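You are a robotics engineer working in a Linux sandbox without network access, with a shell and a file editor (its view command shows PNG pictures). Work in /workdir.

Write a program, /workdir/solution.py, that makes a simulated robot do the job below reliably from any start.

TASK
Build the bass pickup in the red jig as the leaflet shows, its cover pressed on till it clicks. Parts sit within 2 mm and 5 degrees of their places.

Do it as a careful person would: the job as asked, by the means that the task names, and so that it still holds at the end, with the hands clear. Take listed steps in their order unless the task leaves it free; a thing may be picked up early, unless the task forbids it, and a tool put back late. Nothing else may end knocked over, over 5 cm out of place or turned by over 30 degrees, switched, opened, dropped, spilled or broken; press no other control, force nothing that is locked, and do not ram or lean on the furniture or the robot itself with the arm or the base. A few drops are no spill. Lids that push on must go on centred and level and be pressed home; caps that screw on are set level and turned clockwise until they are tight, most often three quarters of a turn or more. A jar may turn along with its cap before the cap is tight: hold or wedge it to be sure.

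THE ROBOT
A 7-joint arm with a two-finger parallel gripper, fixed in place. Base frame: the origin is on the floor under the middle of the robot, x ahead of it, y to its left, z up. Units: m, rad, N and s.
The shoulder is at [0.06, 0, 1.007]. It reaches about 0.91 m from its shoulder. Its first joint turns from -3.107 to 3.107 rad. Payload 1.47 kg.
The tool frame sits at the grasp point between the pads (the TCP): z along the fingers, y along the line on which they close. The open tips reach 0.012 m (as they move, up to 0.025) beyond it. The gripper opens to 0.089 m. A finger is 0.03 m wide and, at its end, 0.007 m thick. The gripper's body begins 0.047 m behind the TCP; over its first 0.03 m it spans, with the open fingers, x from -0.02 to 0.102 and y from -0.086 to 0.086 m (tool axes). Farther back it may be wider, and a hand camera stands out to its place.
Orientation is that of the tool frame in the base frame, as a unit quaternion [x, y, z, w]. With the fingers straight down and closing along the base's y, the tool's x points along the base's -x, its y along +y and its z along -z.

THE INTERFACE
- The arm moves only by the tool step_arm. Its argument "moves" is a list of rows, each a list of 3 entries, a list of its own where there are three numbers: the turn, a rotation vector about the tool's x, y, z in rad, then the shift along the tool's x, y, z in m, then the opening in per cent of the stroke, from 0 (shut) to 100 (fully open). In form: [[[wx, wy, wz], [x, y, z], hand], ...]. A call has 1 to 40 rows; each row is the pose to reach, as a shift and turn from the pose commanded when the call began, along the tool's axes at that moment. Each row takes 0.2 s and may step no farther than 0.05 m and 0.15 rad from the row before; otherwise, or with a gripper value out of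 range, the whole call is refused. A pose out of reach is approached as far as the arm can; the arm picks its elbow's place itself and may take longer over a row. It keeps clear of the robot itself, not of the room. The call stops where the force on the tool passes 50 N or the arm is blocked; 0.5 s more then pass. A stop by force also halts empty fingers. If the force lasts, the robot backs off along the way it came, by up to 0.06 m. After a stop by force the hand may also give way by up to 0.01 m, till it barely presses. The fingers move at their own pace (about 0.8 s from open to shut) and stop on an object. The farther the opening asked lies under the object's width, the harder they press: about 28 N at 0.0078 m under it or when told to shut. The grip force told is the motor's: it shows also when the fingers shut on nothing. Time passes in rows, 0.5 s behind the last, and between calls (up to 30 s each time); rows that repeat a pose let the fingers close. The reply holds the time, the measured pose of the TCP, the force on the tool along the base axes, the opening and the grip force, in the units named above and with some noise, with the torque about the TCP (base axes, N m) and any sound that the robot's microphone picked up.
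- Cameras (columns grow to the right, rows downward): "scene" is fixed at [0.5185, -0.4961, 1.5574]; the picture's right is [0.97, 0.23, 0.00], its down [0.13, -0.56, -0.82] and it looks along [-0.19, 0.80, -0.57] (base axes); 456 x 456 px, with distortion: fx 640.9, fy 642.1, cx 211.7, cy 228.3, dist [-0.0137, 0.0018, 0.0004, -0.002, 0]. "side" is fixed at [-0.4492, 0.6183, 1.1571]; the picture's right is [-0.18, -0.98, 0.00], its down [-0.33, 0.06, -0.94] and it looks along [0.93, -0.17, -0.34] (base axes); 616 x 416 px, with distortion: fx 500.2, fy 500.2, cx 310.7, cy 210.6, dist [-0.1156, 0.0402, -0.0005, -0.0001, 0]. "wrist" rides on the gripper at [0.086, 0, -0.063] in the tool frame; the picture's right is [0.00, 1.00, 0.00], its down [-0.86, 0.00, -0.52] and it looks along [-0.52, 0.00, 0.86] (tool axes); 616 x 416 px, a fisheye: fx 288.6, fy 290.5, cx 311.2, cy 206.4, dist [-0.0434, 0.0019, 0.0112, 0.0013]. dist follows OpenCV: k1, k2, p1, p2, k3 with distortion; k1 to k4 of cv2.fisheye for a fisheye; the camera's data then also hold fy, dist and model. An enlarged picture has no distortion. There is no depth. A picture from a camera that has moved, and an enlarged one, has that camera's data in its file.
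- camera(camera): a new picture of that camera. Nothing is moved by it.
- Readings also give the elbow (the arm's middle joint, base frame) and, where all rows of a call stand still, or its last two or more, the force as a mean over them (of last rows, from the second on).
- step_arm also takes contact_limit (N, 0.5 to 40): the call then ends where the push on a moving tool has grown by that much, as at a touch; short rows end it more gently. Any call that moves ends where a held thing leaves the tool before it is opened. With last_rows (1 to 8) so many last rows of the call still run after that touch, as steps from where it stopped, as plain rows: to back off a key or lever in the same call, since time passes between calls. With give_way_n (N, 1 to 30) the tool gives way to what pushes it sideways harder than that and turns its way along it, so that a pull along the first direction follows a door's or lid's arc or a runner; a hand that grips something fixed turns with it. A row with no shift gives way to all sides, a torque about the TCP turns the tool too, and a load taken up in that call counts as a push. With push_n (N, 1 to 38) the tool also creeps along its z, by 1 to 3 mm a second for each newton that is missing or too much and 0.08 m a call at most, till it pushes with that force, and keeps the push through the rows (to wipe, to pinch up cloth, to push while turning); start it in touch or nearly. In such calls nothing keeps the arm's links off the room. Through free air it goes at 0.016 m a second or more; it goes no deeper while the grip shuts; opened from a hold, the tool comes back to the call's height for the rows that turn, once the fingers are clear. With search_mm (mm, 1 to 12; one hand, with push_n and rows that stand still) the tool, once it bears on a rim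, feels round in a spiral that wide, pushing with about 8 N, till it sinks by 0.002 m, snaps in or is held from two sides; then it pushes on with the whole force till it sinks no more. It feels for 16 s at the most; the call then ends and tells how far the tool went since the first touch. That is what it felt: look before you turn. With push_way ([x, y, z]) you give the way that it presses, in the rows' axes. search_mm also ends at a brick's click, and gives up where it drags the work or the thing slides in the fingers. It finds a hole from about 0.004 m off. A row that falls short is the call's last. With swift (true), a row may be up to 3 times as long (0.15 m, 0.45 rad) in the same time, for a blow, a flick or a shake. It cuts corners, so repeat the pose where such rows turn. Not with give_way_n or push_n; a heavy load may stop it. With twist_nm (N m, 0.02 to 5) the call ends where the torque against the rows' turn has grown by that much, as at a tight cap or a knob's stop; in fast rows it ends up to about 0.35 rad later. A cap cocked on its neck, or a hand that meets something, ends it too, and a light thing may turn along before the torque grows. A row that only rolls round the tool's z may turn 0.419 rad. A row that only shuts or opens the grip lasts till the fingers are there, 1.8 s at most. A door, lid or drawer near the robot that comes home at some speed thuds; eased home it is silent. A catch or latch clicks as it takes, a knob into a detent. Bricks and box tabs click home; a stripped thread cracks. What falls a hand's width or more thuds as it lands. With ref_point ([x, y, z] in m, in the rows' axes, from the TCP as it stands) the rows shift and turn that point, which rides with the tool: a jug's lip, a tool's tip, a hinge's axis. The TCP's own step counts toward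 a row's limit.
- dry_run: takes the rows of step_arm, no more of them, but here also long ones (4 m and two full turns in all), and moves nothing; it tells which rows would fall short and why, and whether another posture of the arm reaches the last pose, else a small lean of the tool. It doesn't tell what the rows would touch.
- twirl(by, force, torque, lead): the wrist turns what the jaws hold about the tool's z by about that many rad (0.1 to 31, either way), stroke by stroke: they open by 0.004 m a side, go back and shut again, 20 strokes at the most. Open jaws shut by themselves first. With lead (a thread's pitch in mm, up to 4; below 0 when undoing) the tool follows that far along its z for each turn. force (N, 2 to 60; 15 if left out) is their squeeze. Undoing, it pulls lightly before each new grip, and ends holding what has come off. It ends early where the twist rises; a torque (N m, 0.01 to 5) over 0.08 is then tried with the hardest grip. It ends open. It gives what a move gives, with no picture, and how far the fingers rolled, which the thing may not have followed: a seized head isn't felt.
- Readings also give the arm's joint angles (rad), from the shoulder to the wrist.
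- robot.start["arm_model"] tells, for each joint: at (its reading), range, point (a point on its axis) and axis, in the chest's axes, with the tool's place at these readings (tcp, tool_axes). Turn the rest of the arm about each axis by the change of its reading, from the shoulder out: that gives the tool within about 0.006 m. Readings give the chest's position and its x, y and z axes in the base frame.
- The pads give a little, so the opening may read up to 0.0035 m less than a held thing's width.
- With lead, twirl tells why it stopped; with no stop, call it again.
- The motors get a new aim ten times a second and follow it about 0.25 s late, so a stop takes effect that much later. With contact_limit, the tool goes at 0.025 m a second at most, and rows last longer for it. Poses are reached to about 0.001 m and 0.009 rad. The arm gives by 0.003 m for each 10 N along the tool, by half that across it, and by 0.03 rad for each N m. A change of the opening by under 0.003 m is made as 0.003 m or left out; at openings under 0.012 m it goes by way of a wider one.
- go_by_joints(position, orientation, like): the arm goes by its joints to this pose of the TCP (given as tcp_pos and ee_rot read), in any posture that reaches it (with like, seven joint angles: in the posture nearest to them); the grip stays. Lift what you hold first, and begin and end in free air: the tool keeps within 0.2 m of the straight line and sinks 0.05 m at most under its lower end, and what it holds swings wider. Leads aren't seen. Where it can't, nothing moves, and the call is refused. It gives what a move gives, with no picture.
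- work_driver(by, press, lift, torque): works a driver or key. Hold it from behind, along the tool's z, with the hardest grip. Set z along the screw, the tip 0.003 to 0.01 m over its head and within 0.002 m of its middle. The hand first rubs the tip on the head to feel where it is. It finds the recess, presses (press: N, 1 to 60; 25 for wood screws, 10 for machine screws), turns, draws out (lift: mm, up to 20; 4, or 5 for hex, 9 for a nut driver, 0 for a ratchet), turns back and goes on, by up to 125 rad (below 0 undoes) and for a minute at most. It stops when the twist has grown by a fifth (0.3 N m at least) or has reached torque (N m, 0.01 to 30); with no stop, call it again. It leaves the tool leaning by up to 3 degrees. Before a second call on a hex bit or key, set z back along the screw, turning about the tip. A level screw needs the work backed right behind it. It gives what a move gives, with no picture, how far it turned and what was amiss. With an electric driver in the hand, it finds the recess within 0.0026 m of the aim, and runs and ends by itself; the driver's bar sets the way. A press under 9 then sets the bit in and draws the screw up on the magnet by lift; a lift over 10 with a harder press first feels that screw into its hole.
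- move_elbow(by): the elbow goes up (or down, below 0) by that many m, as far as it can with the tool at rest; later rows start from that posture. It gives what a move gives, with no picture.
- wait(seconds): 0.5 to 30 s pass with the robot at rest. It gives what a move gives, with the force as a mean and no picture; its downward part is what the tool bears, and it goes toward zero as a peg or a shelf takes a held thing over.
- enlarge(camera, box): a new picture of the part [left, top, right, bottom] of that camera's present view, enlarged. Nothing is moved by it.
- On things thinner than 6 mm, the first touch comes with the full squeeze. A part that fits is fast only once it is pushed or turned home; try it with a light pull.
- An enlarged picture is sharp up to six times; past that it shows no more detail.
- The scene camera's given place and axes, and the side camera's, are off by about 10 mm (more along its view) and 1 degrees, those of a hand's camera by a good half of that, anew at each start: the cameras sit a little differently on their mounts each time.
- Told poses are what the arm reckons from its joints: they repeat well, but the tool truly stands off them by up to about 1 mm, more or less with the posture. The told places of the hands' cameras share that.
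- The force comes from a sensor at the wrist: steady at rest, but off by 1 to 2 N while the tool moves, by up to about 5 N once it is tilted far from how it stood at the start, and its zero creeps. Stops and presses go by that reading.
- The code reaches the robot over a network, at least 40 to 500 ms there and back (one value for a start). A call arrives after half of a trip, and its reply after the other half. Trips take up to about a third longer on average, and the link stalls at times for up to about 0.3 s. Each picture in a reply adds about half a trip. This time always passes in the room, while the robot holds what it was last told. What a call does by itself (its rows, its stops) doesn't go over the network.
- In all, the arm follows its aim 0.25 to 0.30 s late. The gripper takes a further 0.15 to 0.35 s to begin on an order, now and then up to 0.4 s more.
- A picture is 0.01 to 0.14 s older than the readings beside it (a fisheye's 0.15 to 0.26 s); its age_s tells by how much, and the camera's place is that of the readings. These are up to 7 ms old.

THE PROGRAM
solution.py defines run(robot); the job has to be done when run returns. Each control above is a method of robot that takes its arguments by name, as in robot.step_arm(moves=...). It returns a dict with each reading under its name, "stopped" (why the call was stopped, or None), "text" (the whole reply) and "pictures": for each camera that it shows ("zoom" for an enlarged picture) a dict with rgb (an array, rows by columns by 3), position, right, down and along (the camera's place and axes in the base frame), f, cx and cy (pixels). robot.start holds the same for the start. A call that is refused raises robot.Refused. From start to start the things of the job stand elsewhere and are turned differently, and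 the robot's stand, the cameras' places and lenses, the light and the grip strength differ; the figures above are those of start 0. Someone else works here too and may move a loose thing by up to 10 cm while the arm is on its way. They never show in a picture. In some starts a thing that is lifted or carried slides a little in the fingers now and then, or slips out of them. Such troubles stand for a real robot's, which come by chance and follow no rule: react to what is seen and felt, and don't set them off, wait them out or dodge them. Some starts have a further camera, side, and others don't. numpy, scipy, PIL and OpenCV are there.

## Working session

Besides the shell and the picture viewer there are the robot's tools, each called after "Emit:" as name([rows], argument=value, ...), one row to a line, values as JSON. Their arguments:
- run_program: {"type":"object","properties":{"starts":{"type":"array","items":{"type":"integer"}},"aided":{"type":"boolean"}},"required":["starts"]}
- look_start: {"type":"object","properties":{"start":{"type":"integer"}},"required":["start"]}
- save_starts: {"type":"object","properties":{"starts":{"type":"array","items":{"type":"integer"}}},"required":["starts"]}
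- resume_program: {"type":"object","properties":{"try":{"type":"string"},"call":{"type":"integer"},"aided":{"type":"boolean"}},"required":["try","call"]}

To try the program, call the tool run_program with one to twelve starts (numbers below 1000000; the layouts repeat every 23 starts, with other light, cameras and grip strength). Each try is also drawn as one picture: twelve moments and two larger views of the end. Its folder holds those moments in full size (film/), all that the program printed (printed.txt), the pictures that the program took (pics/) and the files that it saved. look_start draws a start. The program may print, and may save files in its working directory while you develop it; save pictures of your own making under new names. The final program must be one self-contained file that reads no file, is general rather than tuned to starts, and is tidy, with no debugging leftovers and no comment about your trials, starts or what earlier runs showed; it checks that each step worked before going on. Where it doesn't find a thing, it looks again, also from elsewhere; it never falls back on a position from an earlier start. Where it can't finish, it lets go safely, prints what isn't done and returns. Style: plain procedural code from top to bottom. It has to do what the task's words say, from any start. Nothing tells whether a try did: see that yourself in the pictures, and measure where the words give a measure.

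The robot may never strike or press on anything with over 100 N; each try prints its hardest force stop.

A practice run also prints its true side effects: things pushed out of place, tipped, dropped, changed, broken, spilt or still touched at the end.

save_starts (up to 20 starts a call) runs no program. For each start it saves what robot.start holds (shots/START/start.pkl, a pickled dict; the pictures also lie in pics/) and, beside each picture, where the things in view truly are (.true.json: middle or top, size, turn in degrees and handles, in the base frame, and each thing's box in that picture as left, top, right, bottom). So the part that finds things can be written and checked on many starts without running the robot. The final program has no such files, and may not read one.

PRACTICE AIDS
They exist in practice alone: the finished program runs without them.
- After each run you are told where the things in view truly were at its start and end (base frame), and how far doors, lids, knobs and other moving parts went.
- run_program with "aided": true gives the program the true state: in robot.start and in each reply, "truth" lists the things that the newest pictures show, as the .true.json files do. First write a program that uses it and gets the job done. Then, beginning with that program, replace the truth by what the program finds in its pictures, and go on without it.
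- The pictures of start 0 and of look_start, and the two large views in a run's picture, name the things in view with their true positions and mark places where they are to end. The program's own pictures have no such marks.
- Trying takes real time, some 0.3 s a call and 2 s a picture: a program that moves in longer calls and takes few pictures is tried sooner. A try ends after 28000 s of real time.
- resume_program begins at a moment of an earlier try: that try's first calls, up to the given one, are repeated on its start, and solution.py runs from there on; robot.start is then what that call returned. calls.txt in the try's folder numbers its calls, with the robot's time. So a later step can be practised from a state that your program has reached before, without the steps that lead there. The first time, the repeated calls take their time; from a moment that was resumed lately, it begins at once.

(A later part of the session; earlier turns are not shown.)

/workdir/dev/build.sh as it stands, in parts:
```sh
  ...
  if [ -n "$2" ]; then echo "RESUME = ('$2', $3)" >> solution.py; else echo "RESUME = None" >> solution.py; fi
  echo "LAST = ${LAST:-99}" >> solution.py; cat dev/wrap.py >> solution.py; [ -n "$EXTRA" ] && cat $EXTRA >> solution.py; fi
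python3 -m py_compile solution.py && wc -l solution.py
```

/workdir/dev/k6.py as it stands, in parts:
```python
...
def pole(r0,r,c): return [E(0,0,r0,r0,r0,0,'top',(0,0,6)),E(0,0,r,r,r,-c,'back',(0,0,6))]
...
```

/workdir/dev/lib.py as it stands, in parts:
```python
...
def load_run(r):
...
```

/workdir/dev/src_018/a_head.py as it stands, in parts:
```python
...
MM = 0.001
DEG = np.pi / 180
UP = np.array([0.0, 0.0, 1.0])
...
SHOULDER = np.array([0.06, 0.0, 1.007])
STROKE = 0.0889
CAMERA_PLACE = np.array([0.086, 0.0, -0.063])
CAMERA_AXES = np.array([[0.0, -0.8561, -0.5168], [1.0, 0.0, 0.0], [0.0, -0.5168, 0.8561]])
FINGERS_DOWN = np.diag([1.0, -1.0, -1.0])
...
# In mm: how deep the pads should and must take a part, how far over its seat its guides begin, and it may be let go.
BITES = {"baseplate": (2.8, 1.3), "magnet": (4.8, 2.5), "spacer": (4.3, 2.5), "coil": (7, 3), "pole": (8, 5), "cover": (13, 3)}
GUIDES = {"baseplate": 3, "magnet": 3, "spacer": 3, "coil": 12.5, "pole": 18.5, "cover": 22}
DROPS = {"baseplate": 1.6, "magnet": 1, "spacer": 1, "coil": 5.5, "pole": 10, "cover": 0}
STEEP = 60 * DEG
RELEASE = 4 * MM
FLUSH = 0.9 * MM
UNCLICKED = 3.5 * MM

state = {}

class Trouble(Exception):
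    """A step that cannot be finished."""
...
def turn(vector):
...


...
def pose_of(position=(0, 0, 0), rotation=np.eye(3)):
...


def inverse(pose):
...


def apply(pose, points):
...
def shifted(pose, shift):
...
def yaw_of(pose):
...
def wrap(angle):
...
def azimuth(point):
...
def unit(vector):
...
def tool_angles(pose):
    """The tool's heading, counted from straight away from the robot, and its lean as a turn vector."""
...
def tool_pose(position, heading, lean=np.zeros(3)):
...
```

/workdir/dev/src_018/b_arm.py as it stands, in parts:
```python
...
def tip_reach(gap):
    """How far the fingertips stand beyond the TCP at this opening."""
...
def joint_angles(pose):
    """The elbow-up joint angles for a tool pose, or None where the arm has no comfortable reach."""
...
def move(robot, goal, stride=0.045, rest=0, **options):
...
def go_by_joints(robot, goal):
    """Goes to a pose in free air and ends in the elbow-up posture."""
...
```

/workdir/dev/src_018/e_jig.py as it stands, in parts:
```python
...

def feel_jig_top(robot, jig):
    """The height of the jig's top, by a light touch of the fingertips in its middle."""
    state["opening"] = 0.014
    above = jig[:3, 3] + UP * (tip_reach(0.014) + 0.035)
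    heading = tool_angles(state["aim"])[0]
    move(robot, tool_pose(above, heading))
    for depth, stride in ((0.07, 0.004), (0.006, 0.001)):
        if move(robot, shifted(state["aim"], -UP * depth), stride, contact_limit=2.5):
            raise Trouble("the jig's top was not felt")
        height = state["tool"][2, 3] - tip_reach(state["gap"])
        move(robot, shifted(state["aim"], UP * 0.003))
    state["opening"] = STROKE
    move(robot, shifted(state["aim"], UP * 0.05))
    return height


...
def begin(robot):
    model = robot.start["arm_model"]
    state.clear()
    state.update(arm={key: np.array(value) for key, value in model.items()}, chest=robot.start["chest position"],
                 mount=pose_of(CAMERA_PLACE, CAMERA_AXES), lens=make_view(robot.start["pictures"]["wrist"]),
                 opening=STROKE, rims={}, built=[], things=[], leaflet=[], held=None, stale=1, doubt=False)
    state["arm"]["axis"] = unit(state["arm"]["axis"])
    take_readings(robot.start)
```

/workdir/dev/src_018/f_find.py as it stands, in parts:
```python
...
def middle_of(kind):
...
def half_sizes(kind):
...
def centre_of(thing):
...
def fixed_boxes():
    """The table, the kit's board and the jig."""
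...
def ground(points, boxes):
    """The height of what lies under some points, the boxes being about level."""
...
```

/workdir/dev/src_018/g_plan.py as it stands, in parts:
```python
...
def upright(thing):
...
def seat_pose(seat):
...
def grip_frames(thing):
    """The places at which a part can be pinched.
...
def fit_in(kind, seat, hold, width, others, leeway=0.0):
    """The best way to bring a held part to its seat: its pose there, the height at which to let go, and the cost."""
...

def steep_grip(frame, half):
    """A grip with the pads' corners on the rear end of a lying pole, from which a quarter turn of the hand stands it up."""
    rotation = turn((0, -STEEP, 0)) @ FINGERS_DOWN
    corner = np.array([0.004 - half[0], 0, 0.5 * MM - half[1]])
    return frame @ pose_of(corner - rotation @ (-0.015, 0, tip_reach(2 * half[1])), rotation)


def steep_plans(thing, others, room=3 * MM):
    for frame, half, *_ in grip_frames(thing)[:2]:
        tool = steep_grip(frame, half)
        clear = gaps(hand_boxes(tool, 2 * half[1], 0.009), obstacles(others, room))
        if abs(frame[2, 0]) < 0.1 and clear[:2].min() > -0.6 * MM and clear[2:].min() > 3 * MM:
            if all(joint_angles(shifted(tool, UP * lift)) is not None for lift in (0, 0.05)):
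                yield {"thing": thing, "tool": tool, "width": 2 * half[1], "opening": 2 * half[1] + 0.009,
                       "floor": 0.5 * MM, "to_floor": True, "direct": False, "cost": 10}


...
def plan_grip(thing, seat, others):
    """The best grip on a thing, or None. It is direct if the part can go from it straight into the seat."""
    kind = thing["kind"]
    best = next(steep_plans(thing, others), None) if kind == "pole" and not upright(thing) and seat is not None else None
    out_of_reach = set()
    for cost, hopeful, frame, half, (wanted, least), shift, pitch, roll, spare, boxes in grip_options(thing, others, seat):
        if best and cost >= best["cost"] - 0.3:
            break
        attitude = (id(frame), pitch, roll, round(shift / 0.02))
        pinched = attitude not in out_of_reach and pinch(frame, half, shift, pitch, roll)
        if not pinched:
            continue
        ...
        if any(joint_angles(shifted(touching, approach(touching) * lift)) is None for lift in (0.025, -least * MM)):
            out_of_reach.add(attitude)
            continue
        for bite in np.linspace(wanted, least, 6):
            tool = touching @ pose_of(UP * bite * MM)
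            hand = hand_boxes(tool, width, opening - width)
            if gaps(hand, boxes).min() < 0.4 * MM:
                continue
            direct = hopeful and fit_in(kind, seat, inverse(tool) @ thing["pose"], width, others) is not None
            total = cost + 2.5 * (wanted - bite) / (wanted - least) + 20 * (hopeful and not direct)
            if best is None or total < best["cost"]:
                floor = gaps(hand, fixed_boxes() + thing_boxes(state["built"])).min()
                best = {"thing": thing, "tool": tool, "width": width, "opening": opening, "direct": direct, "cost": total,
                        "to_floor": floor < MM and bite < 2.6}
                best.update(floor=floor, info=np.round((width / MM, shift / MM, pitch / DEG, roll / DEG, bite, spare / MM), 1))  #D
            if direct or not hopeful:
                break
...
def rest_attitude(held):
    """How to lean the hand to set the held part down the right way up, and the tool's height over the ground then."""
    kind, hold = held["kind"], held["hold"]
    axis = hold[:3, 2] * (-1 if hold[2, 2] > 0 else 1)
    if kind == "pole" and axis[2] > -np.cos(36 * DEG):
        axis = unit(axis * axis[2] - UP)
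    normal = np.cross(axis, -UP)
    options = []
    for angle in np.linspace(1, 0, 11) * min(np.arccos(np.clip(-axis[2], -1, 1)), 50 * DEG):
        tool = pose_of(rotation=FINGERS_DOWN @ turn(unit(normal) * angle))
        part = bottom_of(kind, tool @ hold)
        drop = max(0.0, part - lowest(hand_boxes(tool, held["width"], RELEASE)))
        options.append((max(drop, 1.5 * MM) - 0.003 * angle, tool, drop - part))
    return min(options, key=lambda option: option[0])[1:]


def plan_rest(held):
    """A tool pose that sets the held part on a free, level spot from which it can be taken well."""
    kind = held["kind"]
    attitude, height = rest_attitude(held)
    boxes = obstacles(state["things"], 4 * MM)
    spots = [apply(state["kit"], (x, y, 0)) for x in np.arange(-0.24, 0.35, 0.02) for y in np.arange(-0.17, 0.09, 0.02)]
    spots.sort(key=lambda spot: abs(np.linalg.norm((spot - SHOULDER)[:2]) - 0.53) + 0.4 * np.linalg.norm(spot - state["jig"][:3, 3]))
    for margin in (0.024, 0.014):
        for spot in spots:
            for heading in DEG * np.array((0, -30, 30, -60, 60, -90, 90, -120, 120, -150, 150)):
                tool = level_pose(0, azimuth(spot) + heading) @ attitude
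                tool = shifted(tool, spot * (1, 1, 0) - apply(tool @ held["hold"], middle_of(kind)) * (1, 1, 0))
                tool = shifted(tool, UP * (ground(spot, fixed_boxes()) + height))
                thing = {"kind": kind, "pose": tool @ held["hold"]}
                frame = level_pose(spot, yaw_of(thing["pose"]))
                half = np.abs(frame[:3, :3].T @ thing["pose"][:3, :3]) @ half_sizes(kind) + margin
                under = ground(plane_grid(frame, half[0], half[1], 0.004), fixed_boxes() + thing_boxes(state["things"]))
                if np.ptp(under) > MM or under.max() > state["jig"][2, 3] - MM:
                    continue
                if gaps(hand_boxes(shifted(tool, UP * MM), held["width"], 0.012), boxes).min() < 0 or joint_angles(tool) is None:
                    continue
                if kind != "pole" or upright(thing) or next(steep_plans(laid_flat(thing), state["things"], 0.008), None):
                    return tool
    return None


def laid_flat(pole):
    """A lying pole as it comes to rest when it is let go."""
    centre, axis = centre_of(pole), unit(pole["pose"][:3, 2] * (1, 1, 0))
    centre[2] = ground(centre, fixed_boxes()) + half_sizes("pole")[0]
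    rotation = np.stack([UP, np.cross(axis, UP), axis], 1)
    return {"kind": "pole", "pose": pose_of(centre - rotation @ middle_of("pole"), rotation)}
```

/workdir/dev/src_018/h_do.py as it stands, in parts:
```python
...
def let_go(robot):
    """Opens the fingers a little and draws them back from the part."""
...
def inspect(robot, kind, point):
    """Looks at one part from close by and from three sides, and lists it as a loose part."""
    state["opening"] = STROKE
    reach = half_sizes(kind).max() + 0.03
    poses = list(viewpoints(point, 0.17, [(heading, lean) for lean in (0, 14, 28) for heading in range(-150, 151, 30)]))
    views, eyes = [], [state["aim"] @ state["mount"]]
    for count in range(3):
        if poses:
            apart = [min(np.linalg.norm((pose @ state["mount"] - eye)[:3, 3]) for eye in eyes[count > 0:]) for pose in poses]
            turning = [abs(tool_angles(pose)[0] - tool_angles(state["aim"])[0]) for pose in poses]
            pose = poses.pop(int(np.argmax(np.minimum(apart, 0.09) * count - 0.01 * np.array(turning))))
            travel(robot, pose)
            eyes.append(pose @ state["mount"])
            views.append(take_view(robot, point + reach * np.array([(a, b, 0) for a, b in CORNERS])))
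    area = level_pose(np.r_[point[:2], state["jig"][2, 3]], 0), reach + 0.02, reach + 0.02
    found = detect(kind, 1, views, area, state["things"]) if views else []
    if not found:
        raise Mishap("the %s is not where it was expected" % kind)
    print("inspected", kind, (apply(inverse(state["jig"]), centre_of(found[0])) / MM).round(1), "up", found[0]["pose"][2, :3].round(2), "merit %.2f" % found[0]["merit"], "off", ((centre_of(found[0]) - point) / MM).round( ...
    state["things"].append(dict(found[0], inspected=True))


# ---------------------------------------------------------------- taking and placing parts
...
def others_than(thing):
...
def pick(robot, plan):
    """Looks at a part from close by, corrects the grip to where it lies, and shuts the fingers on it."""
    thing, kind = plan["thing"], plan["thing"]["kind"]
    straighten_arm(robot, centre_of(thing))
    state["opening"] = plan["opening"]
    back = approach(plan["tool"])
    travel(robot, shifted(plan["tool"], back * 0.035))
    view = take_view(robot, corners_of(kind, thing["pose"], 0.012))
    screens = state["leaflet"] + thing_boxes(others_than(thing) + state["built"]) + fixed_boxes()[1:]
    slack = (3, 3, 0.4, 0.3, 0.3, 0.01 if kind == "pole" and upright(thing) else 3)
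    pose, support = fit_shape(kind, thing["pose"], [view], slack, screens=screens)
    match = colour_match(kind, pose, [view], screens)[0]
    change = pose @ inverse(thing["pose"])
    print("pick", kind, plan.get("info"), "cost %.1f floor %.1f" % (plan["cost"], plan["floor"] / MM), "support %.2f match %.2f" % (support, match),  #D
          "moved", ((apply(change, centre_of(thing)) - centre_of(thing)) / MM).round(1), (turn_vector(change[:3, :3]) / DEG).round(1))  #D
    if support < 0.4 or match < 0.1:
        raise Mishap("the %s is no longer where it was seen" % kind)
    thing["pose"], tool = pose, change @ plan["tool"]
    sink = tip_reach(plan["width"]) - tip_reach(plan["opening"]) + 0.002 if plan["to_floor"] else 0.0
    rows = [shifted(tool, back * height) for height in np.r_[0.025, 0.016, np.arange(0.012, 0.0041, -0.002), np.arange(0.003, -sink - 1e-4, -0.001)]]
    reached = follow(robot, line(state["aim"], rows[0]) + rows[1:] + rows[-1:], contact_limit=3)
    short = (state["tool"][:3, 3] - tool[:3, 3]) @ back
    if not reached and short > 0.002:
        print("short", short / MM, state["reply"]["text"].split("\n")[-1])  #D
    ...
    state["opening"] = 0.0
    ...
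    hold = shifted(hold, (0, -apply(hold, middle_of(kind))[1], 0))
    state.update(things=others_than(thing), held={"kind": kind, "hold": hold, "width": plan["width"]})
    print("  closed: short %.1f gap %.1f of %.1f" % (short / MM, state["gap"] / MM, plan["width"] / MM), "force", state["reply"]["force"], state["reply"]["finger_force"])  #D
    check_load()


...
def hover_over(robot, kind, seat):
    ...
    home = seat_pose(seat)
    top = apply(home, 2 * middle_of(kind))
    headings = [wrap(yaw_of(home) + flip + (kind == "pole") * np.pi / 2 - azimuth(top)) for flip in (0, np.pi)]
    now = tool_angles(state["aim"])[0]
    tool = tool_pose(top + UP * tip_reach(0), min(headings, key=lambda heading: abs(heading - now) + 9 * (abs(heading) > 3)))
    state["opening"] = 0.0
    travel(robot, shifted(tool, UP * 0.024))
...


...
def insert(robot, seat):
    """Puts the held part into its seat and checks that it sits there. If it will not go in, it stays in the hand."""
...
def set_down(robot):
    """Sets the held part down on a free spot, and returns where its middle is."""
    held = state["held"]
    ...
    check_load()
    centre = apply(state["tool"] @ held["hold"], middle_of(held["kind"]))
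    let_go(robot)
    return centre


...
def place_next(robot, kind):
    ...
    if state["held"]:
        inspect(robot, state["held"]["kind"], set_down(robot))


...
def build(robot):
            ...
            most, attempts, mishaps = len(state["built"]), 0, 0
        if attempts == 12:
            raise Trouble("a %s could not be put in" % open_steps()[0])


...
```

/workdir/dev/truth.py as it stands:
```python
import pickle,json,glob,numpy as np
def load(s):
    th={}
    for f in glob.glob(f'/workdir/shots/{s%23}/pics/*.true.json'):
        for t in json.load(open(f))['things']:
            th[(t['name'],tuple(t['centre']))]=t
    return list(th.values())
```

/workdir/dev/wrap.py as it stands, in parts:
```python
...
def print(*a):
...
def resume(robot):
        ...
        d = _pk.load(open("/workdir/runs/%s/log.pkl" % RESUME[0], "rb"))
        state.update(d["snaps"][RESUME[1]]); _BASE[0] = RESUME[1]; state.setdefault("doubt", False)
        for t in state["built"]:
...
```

```bash
cd /workdir && python3 - <<'E'
import re
def sub(path, old, new):
    s=open(path).read(); assert s.count(old)==1,(path,old,s.count(old)); open(path,'w').write(s.replace(old,new))
# 1 touch reference
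sub('src/a_head.py','STROKE = 0.0889\n','STROKE = 0.0889\nSHUT_REACH = 0.0248\n')
sub('src/e_jig.py','''def feel_jig_top(robot, jig):
    """The height of the jig's top, by a light touch of the fingertips in its middle."""
    state["opening"] = 0.014
    above = jig[:3, 3] + UP * (tip_reach(0.014) + 0.035)
    heading = tool_angles(state["aim"])[0]
    move(robot, tool_pose(above, heading))
    for depth, stride in ((0.07, 0.004), (0.006, 0.001)):
        if move(robot, shifted(state["aim"], -UP * depth), stride, contact_limit=2.5):
            raise Trouble("the jig's top was not felt")
        height = state["tool"][2, 3] - tip_reach(state["gap"])
        move(robot, shifted(state["aim"], UP * 0.003))
''','''def touching_pose(point, yaw):
    """The upright tool pose at which the shut fingertips touch a point, their edge lying along this direction."""
    heading = wrap(2 * (yaw - azimuth(point))) / 2
    return tool_pose(point + UP * SHUT_REACH, heading)


def feel_jig_top(robot, jig):
    """The height of the jig's top, by a light touch of the fingertips in its middle."""
    tool = touching_pose(jig[:3, 3], yaw_of(jig))
    go_by_joints(robot, shifted(tool, UP * 0.11))
    state["opening"] = 0.0
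    move(robot, shifted(tool, UP * 0.035), 0.02, rest=2)
    for depth, stride in ((0.07, 0.004), (0.008, 0.001)):
        if move(robot, shifted(state["aim"], -UP * depth), stride, contact_limit=2):
            raise Trouble("the jig's top was not felt")
        height = state["tool"][2, 3] - SHUT_REACH
        move(robot, shifted(state["aim"], UP * 0.005))
''')
sub('src/h_do.py','''    top = apply(home, 2 * middle_of(kind))
    headings = [wrap(yaw_of(home) + flip + (kind == "pole") * np.pi / 2 - azimuth(top)) for flip in (0, np.pi)]
    now = tool_angles(state["aim"])[0]
    tool = tool_pose(top + UP * tip_reach(0), min(headings, key=lambda heading: abs(heading - now) + 9 * (abs(heading) > 3)))
''','''    tool = touching_pose(apply(home, 2 * middle_of(kind)), yaw_of(home) + (kind == "pole") * np.pi / 2)
''')
# 3 lying poles
sub('src/h_do.py','''    if support < 0.4 or match < 0.1:
''','''    if match < 0.1 or support < (0.25 if match > 0.5 else 0.4):
''')
sub('src/a_head.py','STEEP = 60 * DEG','STEEP = 62 * DEG')
# 4 baseplate
sub('src/h_do.py','slack = (3, 3, 0.4, 0.3, 0.3, 0.01 if','slack = (3, 3, 0.15, 0.3, 0.3, 0.01 if')
sub('src/a_head.py','"baseplate": (2.8, 1.3)','"baseplate": (3.2, 1.3)')
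# 5 firm bite
sub('src/g_plan.py','''            direct = hopeful and fit_in(''','''            firm = bite > 3.3 or kind == "baseplate"
            direct = hopeful and firm and fit_in(''')
E
grep -n "floor" src/*.py; python3 dev/sum.py '018_start92' | cut -c1-260
```

```text
src/g_plan.py:110:                       "floor": 0.5 * MM, "to_floor": True, "direct": False, "cost": 10}
src/g_plan.py:162:                floor = gaps(hand, fixed_boxes() + thing_boxes(state["built"])).min()
src/g_plan.py:164:                        "to_floor": floor < MM and bite < 2.6}
src/g_plan.py:165:                best.update(floor=floor, info=np.round((width / MM, shift / MM, pitch / DEG, roll / DEG, bite, spare / MM), 1))  #D
src/h_do.py:192:    print("pick", kind, plan.get("info"), "cost %.1f floor %.1f" % (plan["cost"], plan["floor"] / MM), "support %.2f match %.2f" % (support, match),  #D
src/h_do.py:197:    sink = tip_reach(plan["width"]) - tip_reach(plan["opening"]) + 0.002 if plan["to_floor"] else 0.0
## 018_start92
OK@19
39/v14 baseplate [53.6 0 0 0 2.8 4] s0.73 cl0.3 L0.5 d0.6 seat 0.74/0.91 0.5 0.3..0.5 T0.4 OK@51 inspected magnet [-217.7 2.4 -6.3] up [-0 1 0.01] merit 0.87 off [0.9 -0.3 0.1];
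59/v20 magnet [71.9 10 24 0 4.8 4] s0.95 cl0.1 set down magnet [-20.7 -149.8 -12.9] up [-0 0.73 0.68] dz 0.3 [-0.2, 0.1, 0.5]; inspected magnet [-20.2 -154.7 -16.7] up [0.01 0 1] merit 0.87 off [-3.1 -3.9 -3.9]; @72
76/v25 magnet [12.3 0 0 0 4.8 5.5] s0.95 cl0.4 L0.0 d0.3 seat 0.91/0.99 1.1 -1.2..0.8 T0.2 OK@88
90/v28 spacer [5.6 0 18 0 4.3 5.5] s0.90 cl0.5 travel stopped stopped in row 6: the held thing left the tool; ! the spacer is not in the fingers.; @93
113/v37 spacer [5.6 20 12 0 4.3 5.5] s0.94 cl0.3 L0.0 d2.8 S0.2(9.1s) seat 0.93/0.72 1.0 -0.3..1.3 T0.2 OK@126
128/v40 spacer [71.9 -14.7 0 0 4.3 3] s0.89 cl-0.6 HOLD 0.96 shift [-0.4 0.1 -0.4] [0.5 2.6 -1] set down spacer [-20.6 -150.5 -17.1] up [0 -0 1] dz 0.2 [0.0, 0.0, 1.1]; inspected spacer [-20.3 -149.7 -17] up [-0 -0 1] merit 0.84 off [0.8 0.3 0]; @141
144/v45 spacer [5.6 0 0 0 4.3 5.5] s0.98 cl-0.1 travel stopped stopped in row 6: the held thing left the tool; ! the spacer is not in the fingers.; @147
169/v54 spacer [5.6 0 0 0 4.3 5.5] s0.91 cl0.3 L0.0 d3 S2.9(17.5s) seat 0.91/0.46 2.8 -1.0..0.4 T2.1 H2.0 T2.1 H1.9 T2.2 inspected spacer [-3.6 -19.2 6.8] up [0.04 -0 1] merit 0.70 off [-2.3 2.7 1.8]; @194
198/v60 spacer [5.6 13 -6 0 2.5 5.5] s0.96 cl-0.3 HOLD 0.88 shift [-0.8 -0.4 -0.4] [0 -2.2 0.5] L0.0 d3.3 ! the spacer is not in the fingers.; @204
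226/v72 spacer [5.6 0 0 0 2.9 5.5] s0.82 cl0.2 GAP0.0 ! the spacer is not in the fingers.; @228
249/v81 spacer [5.6 0 0 0 2.9 5.5] s0.85 cl0.0 L0.0 d2.7 S0(10.3s) seat 0.97/0.56 0.3 -0.3..-0.2 T-0.3 OK@262
264/v84 coil [22 0 0 0 7 5.5] s0.94 cl-0.1 L0.0 d0.8 seat 0.96/0.99 0.3 0.7..1.2 OK@272
274/v87 coil [22 0 0 0 4.6 5.5] s0.95 cl-0.2 L5.0 d5.4 seat 0.94/0.98 0.7 0.3..0.9 OK@282
285/v90 pole [9.4 4 -12 0 8 5.5] s0.88 cl-0.1 L9.5 d19.6 S10(5.8s) seat 0.91/1.00 0.1 0.4..0.4 OK@294
296/v93 pole [9.4 0 0 0 8 5.5] s0.83 cl0.2 L9.5 d19.8 S7.6(5.3s) seat 0.92/1.00 0.2 0.6..0.6 OK@305
307/v96 pole [9.4 0 0 0 8 5.5] s0.83 cl0.5 L9.5 d9.7 seat 0.93/1.00 0.4 0.1..0.1 OK@315
317/v99 pole [9.4 0 0 0 8 5.5] s0.87 cl-0.3 L9.0 d19.1 S7(4.1s) seat 0.92/1.00 0.4 0.1..0.1 OK@326
328/v102 pole [9.4 0 0 0 8 5.5] s0.86 cl-0.3 L6.5 d18.5 S6.4(19.2s) seat 0.87/1.00 0.3 0.6..0.6 OK@337
339/v105 pole [9.4 0 0 0 8 5.5] s0.83 cl-0.5 L11.0 d10.8 seat 0.89/1.00 0.1 0.3..0.3 OK@347
349/v108 pole [9.4 0 0 0 8 5.5] s0.80 cl0.6 L9.0 d19 S6(19.6s) seat 0.89/1.00 0.4 0.0..0.0 OK@358
360/v111 pole [9.4 0 0 0 8 5.5] s0.85 cl-0.4 L8.5 d18.9 S7.3(4.4s) seat 0.93/1.00 0.5 0.4..0.4 OK@369
372/v114 cover [53.9 -36 40 -7 13 5.5] s0.92 cl0.3 travel stopped stopped in row 5: the held thing left the tool; ! the cover is not in the fingers.; @375
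397/v123 cover [53 0 32 0 13 5.5] s0.95 cl-0.3 L0.0 d1.6 seat 0.85/1.00 0.4 1.3..1.5 OK@405 T1.6 press 20 1.0 [-3.6, -8.1, 19.9] []; press 28 0.2 [-4.4, -11.1, 27.0] ['heard: snap']; T0.5 The pickup is built and its cover is pressed home.; | 1033.3s real 2822 
```

```bash
cd /workdir && python3 - <<'E'
def sub(path, old, new):
    s=open(path).read(); assert s.count(old)==1,(path,old,s.count(old)); open(path,'w').write(s.replace(old,new))
sub('src/g_plan.py','''    """A grip with the pads' corners on the rear end of a lying pole, from which a quarter turn of the hand stands it up."""
    rotation = turn((0, -STEEP, 0)) @ FINGERS_DOWN
    corner = np.array([0.004 - half[0], 0, 0.5 * MM - half[1]])
''','''    """A grip with the pads' corners on a toppled part, from which bringing the hand upright rights the part too."""
    rotation = turn((0, -STEEP, 0)) @ FINGERS_DOWN
    corner = np.array([min(0.005 - half[0], MM), 0, 0.5 * MM - min(half[:2])])
''')
sub('src/g_plan.py','''    for frame, half, *_ in grip_frames(thing)[:2]:
''','''    """The steep grips that fit: on the rear end of a lying pole, or on the end faces of a spacer that lies on its side."""
    frames = grip_frames(thing)
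    for frame, half, *_ in frames[:2] if thing["kind"] == "pole" else frames[2:]:
''')
sub('src/g_plan.py','if abs(frame[2, 0]) < 0.1 and clear','if frame[2, 2] > 0.995 and clear')
sub('src/g_plan.py','''                       "floor": 0.5 * MM, "to_floor": True, "direct": False, "cost": 10}''','''                       "to_floor": thing["kind"] == "pole", "direct": False, "cost": 10}''')
sub('src/g_plan.py','''def steep_grip(frame, half):''','''def needs_steep_grip(thing):
    return thing["kind"] in ("pole", "spacer") and not upright(thing)


def steep_grip(frame, half):''')
sub('src/g_plan.py','''None) if kind == "pole" and not upright(thing) and seat is not None else None''','''None) if needs_steep_grip(thing) and seat is not None else None''')
sub('src/g_plan.py','''    axis = hold[:3, 2] * (-1 if hold[2, 2] > 0 else 1)
''','''    axis = hold[:3, 1 if kind == "spacer" and abs(hold[2, 2]) < min(0.6, abs(hold[2, 1])) else 2]
    axis = -axis if axis[2] > 0 else axis
''')
sub('src/g_plan.py','''                if kind != "pole" or upright(thing) or next(''','''                if not needs_steep_grip(thing) or next(''')
sub('src/g_plan.py','''def laid_flat(pole):
    """A lying pole as it comes to rest when it is let go."""
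    centre, axis = centre_of(pole), unit(pole["pose"][:3, 2] * (1, 1, 0))
    centre[2] = ground(centre, fixed_boxes()) + half_sizes("pole")[0]
    rotation = np.stack([UP, np.cross(axis, UP), axis], 1)
    return {"kind": "pole", "pose": pose_of(centre - rotation @ middle_of("pole"), rotation)}
''','''def laid_flat(thing):
    """A toppled part as it comes to rest when it is let go."""
    kind, centre, axis = thing["kind"], centre_of(thing), unit(thing["pose"][:3, 2] * (1, 1, 0))
    centre[2] = ground(centre, fixed_boxes()) + half_sizes(kind)[1]
    rotation = np.stack([np.cross(UP, axis), UP, axis], 1)
    return {"kind": kind, "pose": pose_of(centre - rotation @ middle_of(kind), rotation)}


def on_its_side(pose):
    """A spacer's pose, rolled by a quarter turn about its length."""
    return pose @ pose_of(middle_of("spacer"), turn((np.pi / 2, 0, 0))) @ pose_of(-middle_of("spacer"))
''')
sub('src/g_plan.py','''    spots.sort(key=lambda spot: abs(np.linalg.norm((spot - SHOULDER)[:2]) - 0.53) + 0.4 * np.linalg.norm(spot - state["jig"][:3, 3]))
''','''    spots.sort(key=lambda spot: abs(np.linalg.norm((spot - SHOULDER)[:2]) - 0.53) + 0.4 * np.linalg.norm(spot - state["jig"][:3, 3])
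               + 6 * (kind == "pole") * ground(spot, fixed_boxes()))
''')
sub('src/h_do.py','plan["floor"] / MM','plan.get("floor", 0) / MM')
sub('src/h_do.py','''    state.update(things=others_than(thing), held={"kind": kind, "hold": hold, "width": plan["width"]})
''','''    if kind == "spacer" and upright(thing) and SPACER_WIDTH < state["gap"] < 0.01 and state["rolls"] < 3:
        hold, plan["direct"] = on_its_side(hold), False
        state["rolls"] += 1
        print("rolled", state["gap"])  #D
    state.update(things=others_than(thing), held={"kind": kind, "hold": hold, "width": plan["width"]})
''')
sub('src/h_do.py','''    """Looks at a part from close by, corrects the grip to where it lies, and shuts the fingers on it."""
''','''    """Looks at a part from close by, corrects the grip to where it lies, and shuts the fingers on it.

    A spacer is a little higher than wide, so the fingers' gap tells whether it lies on its side.
    """
''')
sub('src/a_head.py','UNCLICKED = 3.5 * MM\n','UNCLICKED = 3.5 * MM\nSPACER_WIDTH = 5.8 * MM\n')
sub('src/e_jig.py','stale=1, doubt=False)','stale=1, doubt=False, rolls=0)')
sub('src/h_do.py','''    """Sets the held part down on a free spot, and returns where its middle is."""''','''    """Sets the held part down on a free spot, and returns it as a thing in the pose in which it was let go."""''')
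sub('src/h_do.py','''    centre = apply(state["tool"] @ held["hold"], middle_of(held["kind"]))
    let_go(robot)
    return centre
''','''    thing = {"kind": held["kind"], "pose": state["tool"] @ held["hold"]}
    let_go(robot)
    return thing
''')
sub('src/h_do.py','''        inspect(robot, state["held"]["kind"], set_down(robot))
''','''        left = set_down(robot)
        found = inspect(robot, left["kind"], centre_of(left))
        if left["kind"] == "spacer" and not upright(left):
            found["pose"] = on_its_side(found["pose"])
''')
sub('src/h_do.py','''    state["things"].append(dict(found[0], inspected=True))
''','''    state["things"].append(dict(found[0], inspected=True))
    return state["things"][-1]
''')
sub('src/h_do.py','attempts == 12','attempts == 16')
sub('dev/wrap.py','state.setdefault("doubt", False)','state.setdefault("doubt", False); state.setdefault("rolls", 0)')
E
bash dev/build.sh dev; cat dev/lib.py | head -60
```

```text
1662 solution.py
import sys,glob,pickle,numpy as np,cv2
sys.path.insert(0,'/workdir/dev')
from truth import load
np.set_printoptions(precision=4,suppress=True,linewidth=200)
src=''.join(open(f).read() for f in sorted(glob.glob('/workdir/src/[a-z]_*.py')))
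S={}
exec(compile(src,'sol','exec'),S)
globals().update({k:v for k,v in S.items() if not k.startswith('__')})
def load_run(r):
    d=pickle.load(open(r+'/log.pkl','rb'))
    state.clear(); state.update(d['state']); state['rims']={}; state.setdefault('kit',state.get('jig'))
    for v in d['views']:
        v['image']=v['image'].astype(np.float32)
        v['camera']=v['tool']@state['mount']
    return d
def survey(k):
    r=glob.glob(f'/workdir/runs/01[012]_start{46+k}')[0]
    d=load_run(r)
    return d['views'][d['state']['first']:], d['views'][:d['state']['first']]
KIND={'brass baseplate':'baseplate','bar magnet':'magnet','wooden spacer':'spacer','wound coil':'coil','steel pole piece':'pole','white pickup cover':'cover'}
def truth(k):
    return [dict(t,kind=KIND[t['name']],c=np.array(t['centre'])) for t in load(k) if t['name'] in KIND]
_survey=survey
def survey(k):
    views,cal=_survey(k)
    state['mount'],state['jig']=pickle.load(open('/workdir/dev/recal.pkl','rb'))[k]
    state['kit']=state['jig']
    for v in views+cal: v['camera']=v['tool']@state['mount']
    return views,cal
```

```bash
cd /workdir && cat > /tmp/t.py <<'E'
import sys,time; sys.path.insert(0,'/workdir/dev')
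from lib import *
d=load_run('runs/018_start103')
snaps=d['snaps']; k=[c for c in snaps if len(snaps[c]['built'])==2][0]
state.update(snaps[k]); state['rolls']=0
sp=[t for t in state['things'] if t['kind']=='spacer']
for t in sp:
    t0=time.time()
    p=plan_grip(t,seat_pose((0,19.5,2)),others_than(t)); print('plain',p['info'],p['direct'])
    hold=on_its_side(inverse(p['tool'])@t['pose'])
    keep=state['things']; state['things']=others_than(t)
    held=dict(kind='spacer',hold=hold,width=p['width'])
    tool=plan_rest(held); left=dict(kind='spacer',pose=tool@hold)
    print('rest',(apply(inverse(state['jig']),centre_of(left))/MM).round(1),left['pose'][2,:3].round(2),tool[2,2],upright(left))
    f=laid_flat(left); p=plan_grip(f,seat_pose((0,19.5,2)),state['things']); print(p['cost'],p['width'],p['tool'][:3,2],np.degrees(tool_angles(p['tool'])[0]),joint_angles(p['tool']))
    hold=inverse(p['tool'])@f['pose']; print('centre in tool',apply(hold,middle_of('spacer'))/MM,tip_reach(p['width']))
    held=dict(kind='spacer',hold=hold,width=p['width']); tool=plan_rest(held); left=dict(kind='spacer',pose=tool@hold)
    print('rest',(apply(inverse(state['jig']),centre_of(left))/MM).round(1),left['pose'][2,:3].round(2),tool[2,2],upright(left),time.time()-t0)
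    state['things']=keep
E
python3 /tmp/t.py
```

```text
plain [ 5.6  0.  40.   0.   4.3  5.5] True
rest [ -99.8 -150.1  -17.2] [0. 1. 0.] -0.7660444431189779 False
10 0.0719 [ 0.5392  0.6992 -0.4695] -30.42469855986975 [ 1.6517  0.4788  0.      2.3419 -2.242   0.8605  2.8577]
centre in tool [-13.2842  -0.      15.8717] 0.017916594202843764
rest [-59.9 -90.1  -7.2] [ 0.    0.38 -0.92] -0.9952273999818312 True 1.835526466369629
plain [5.6 0.  6.  0.  3.9 4. ] True
rest [ -99.8 -150.1  -17.2] [ 0.  1. -0.] -0.9945218953682725 False
10 0.0719 [ 0.5392  0.6992 -0.4695] -30.424698559869775 [ 1.6517  0.4788  0.      2.3419 -2.242   0.8605  2.8577]
centre in tool [-13.2842  -0.      15.8717] 0.017916594202843764
rest [-59.9 -90.1  -7.2] [ 0.    0.38 -0.92] -0.9952273999818312 True 1.4532253742218018
```

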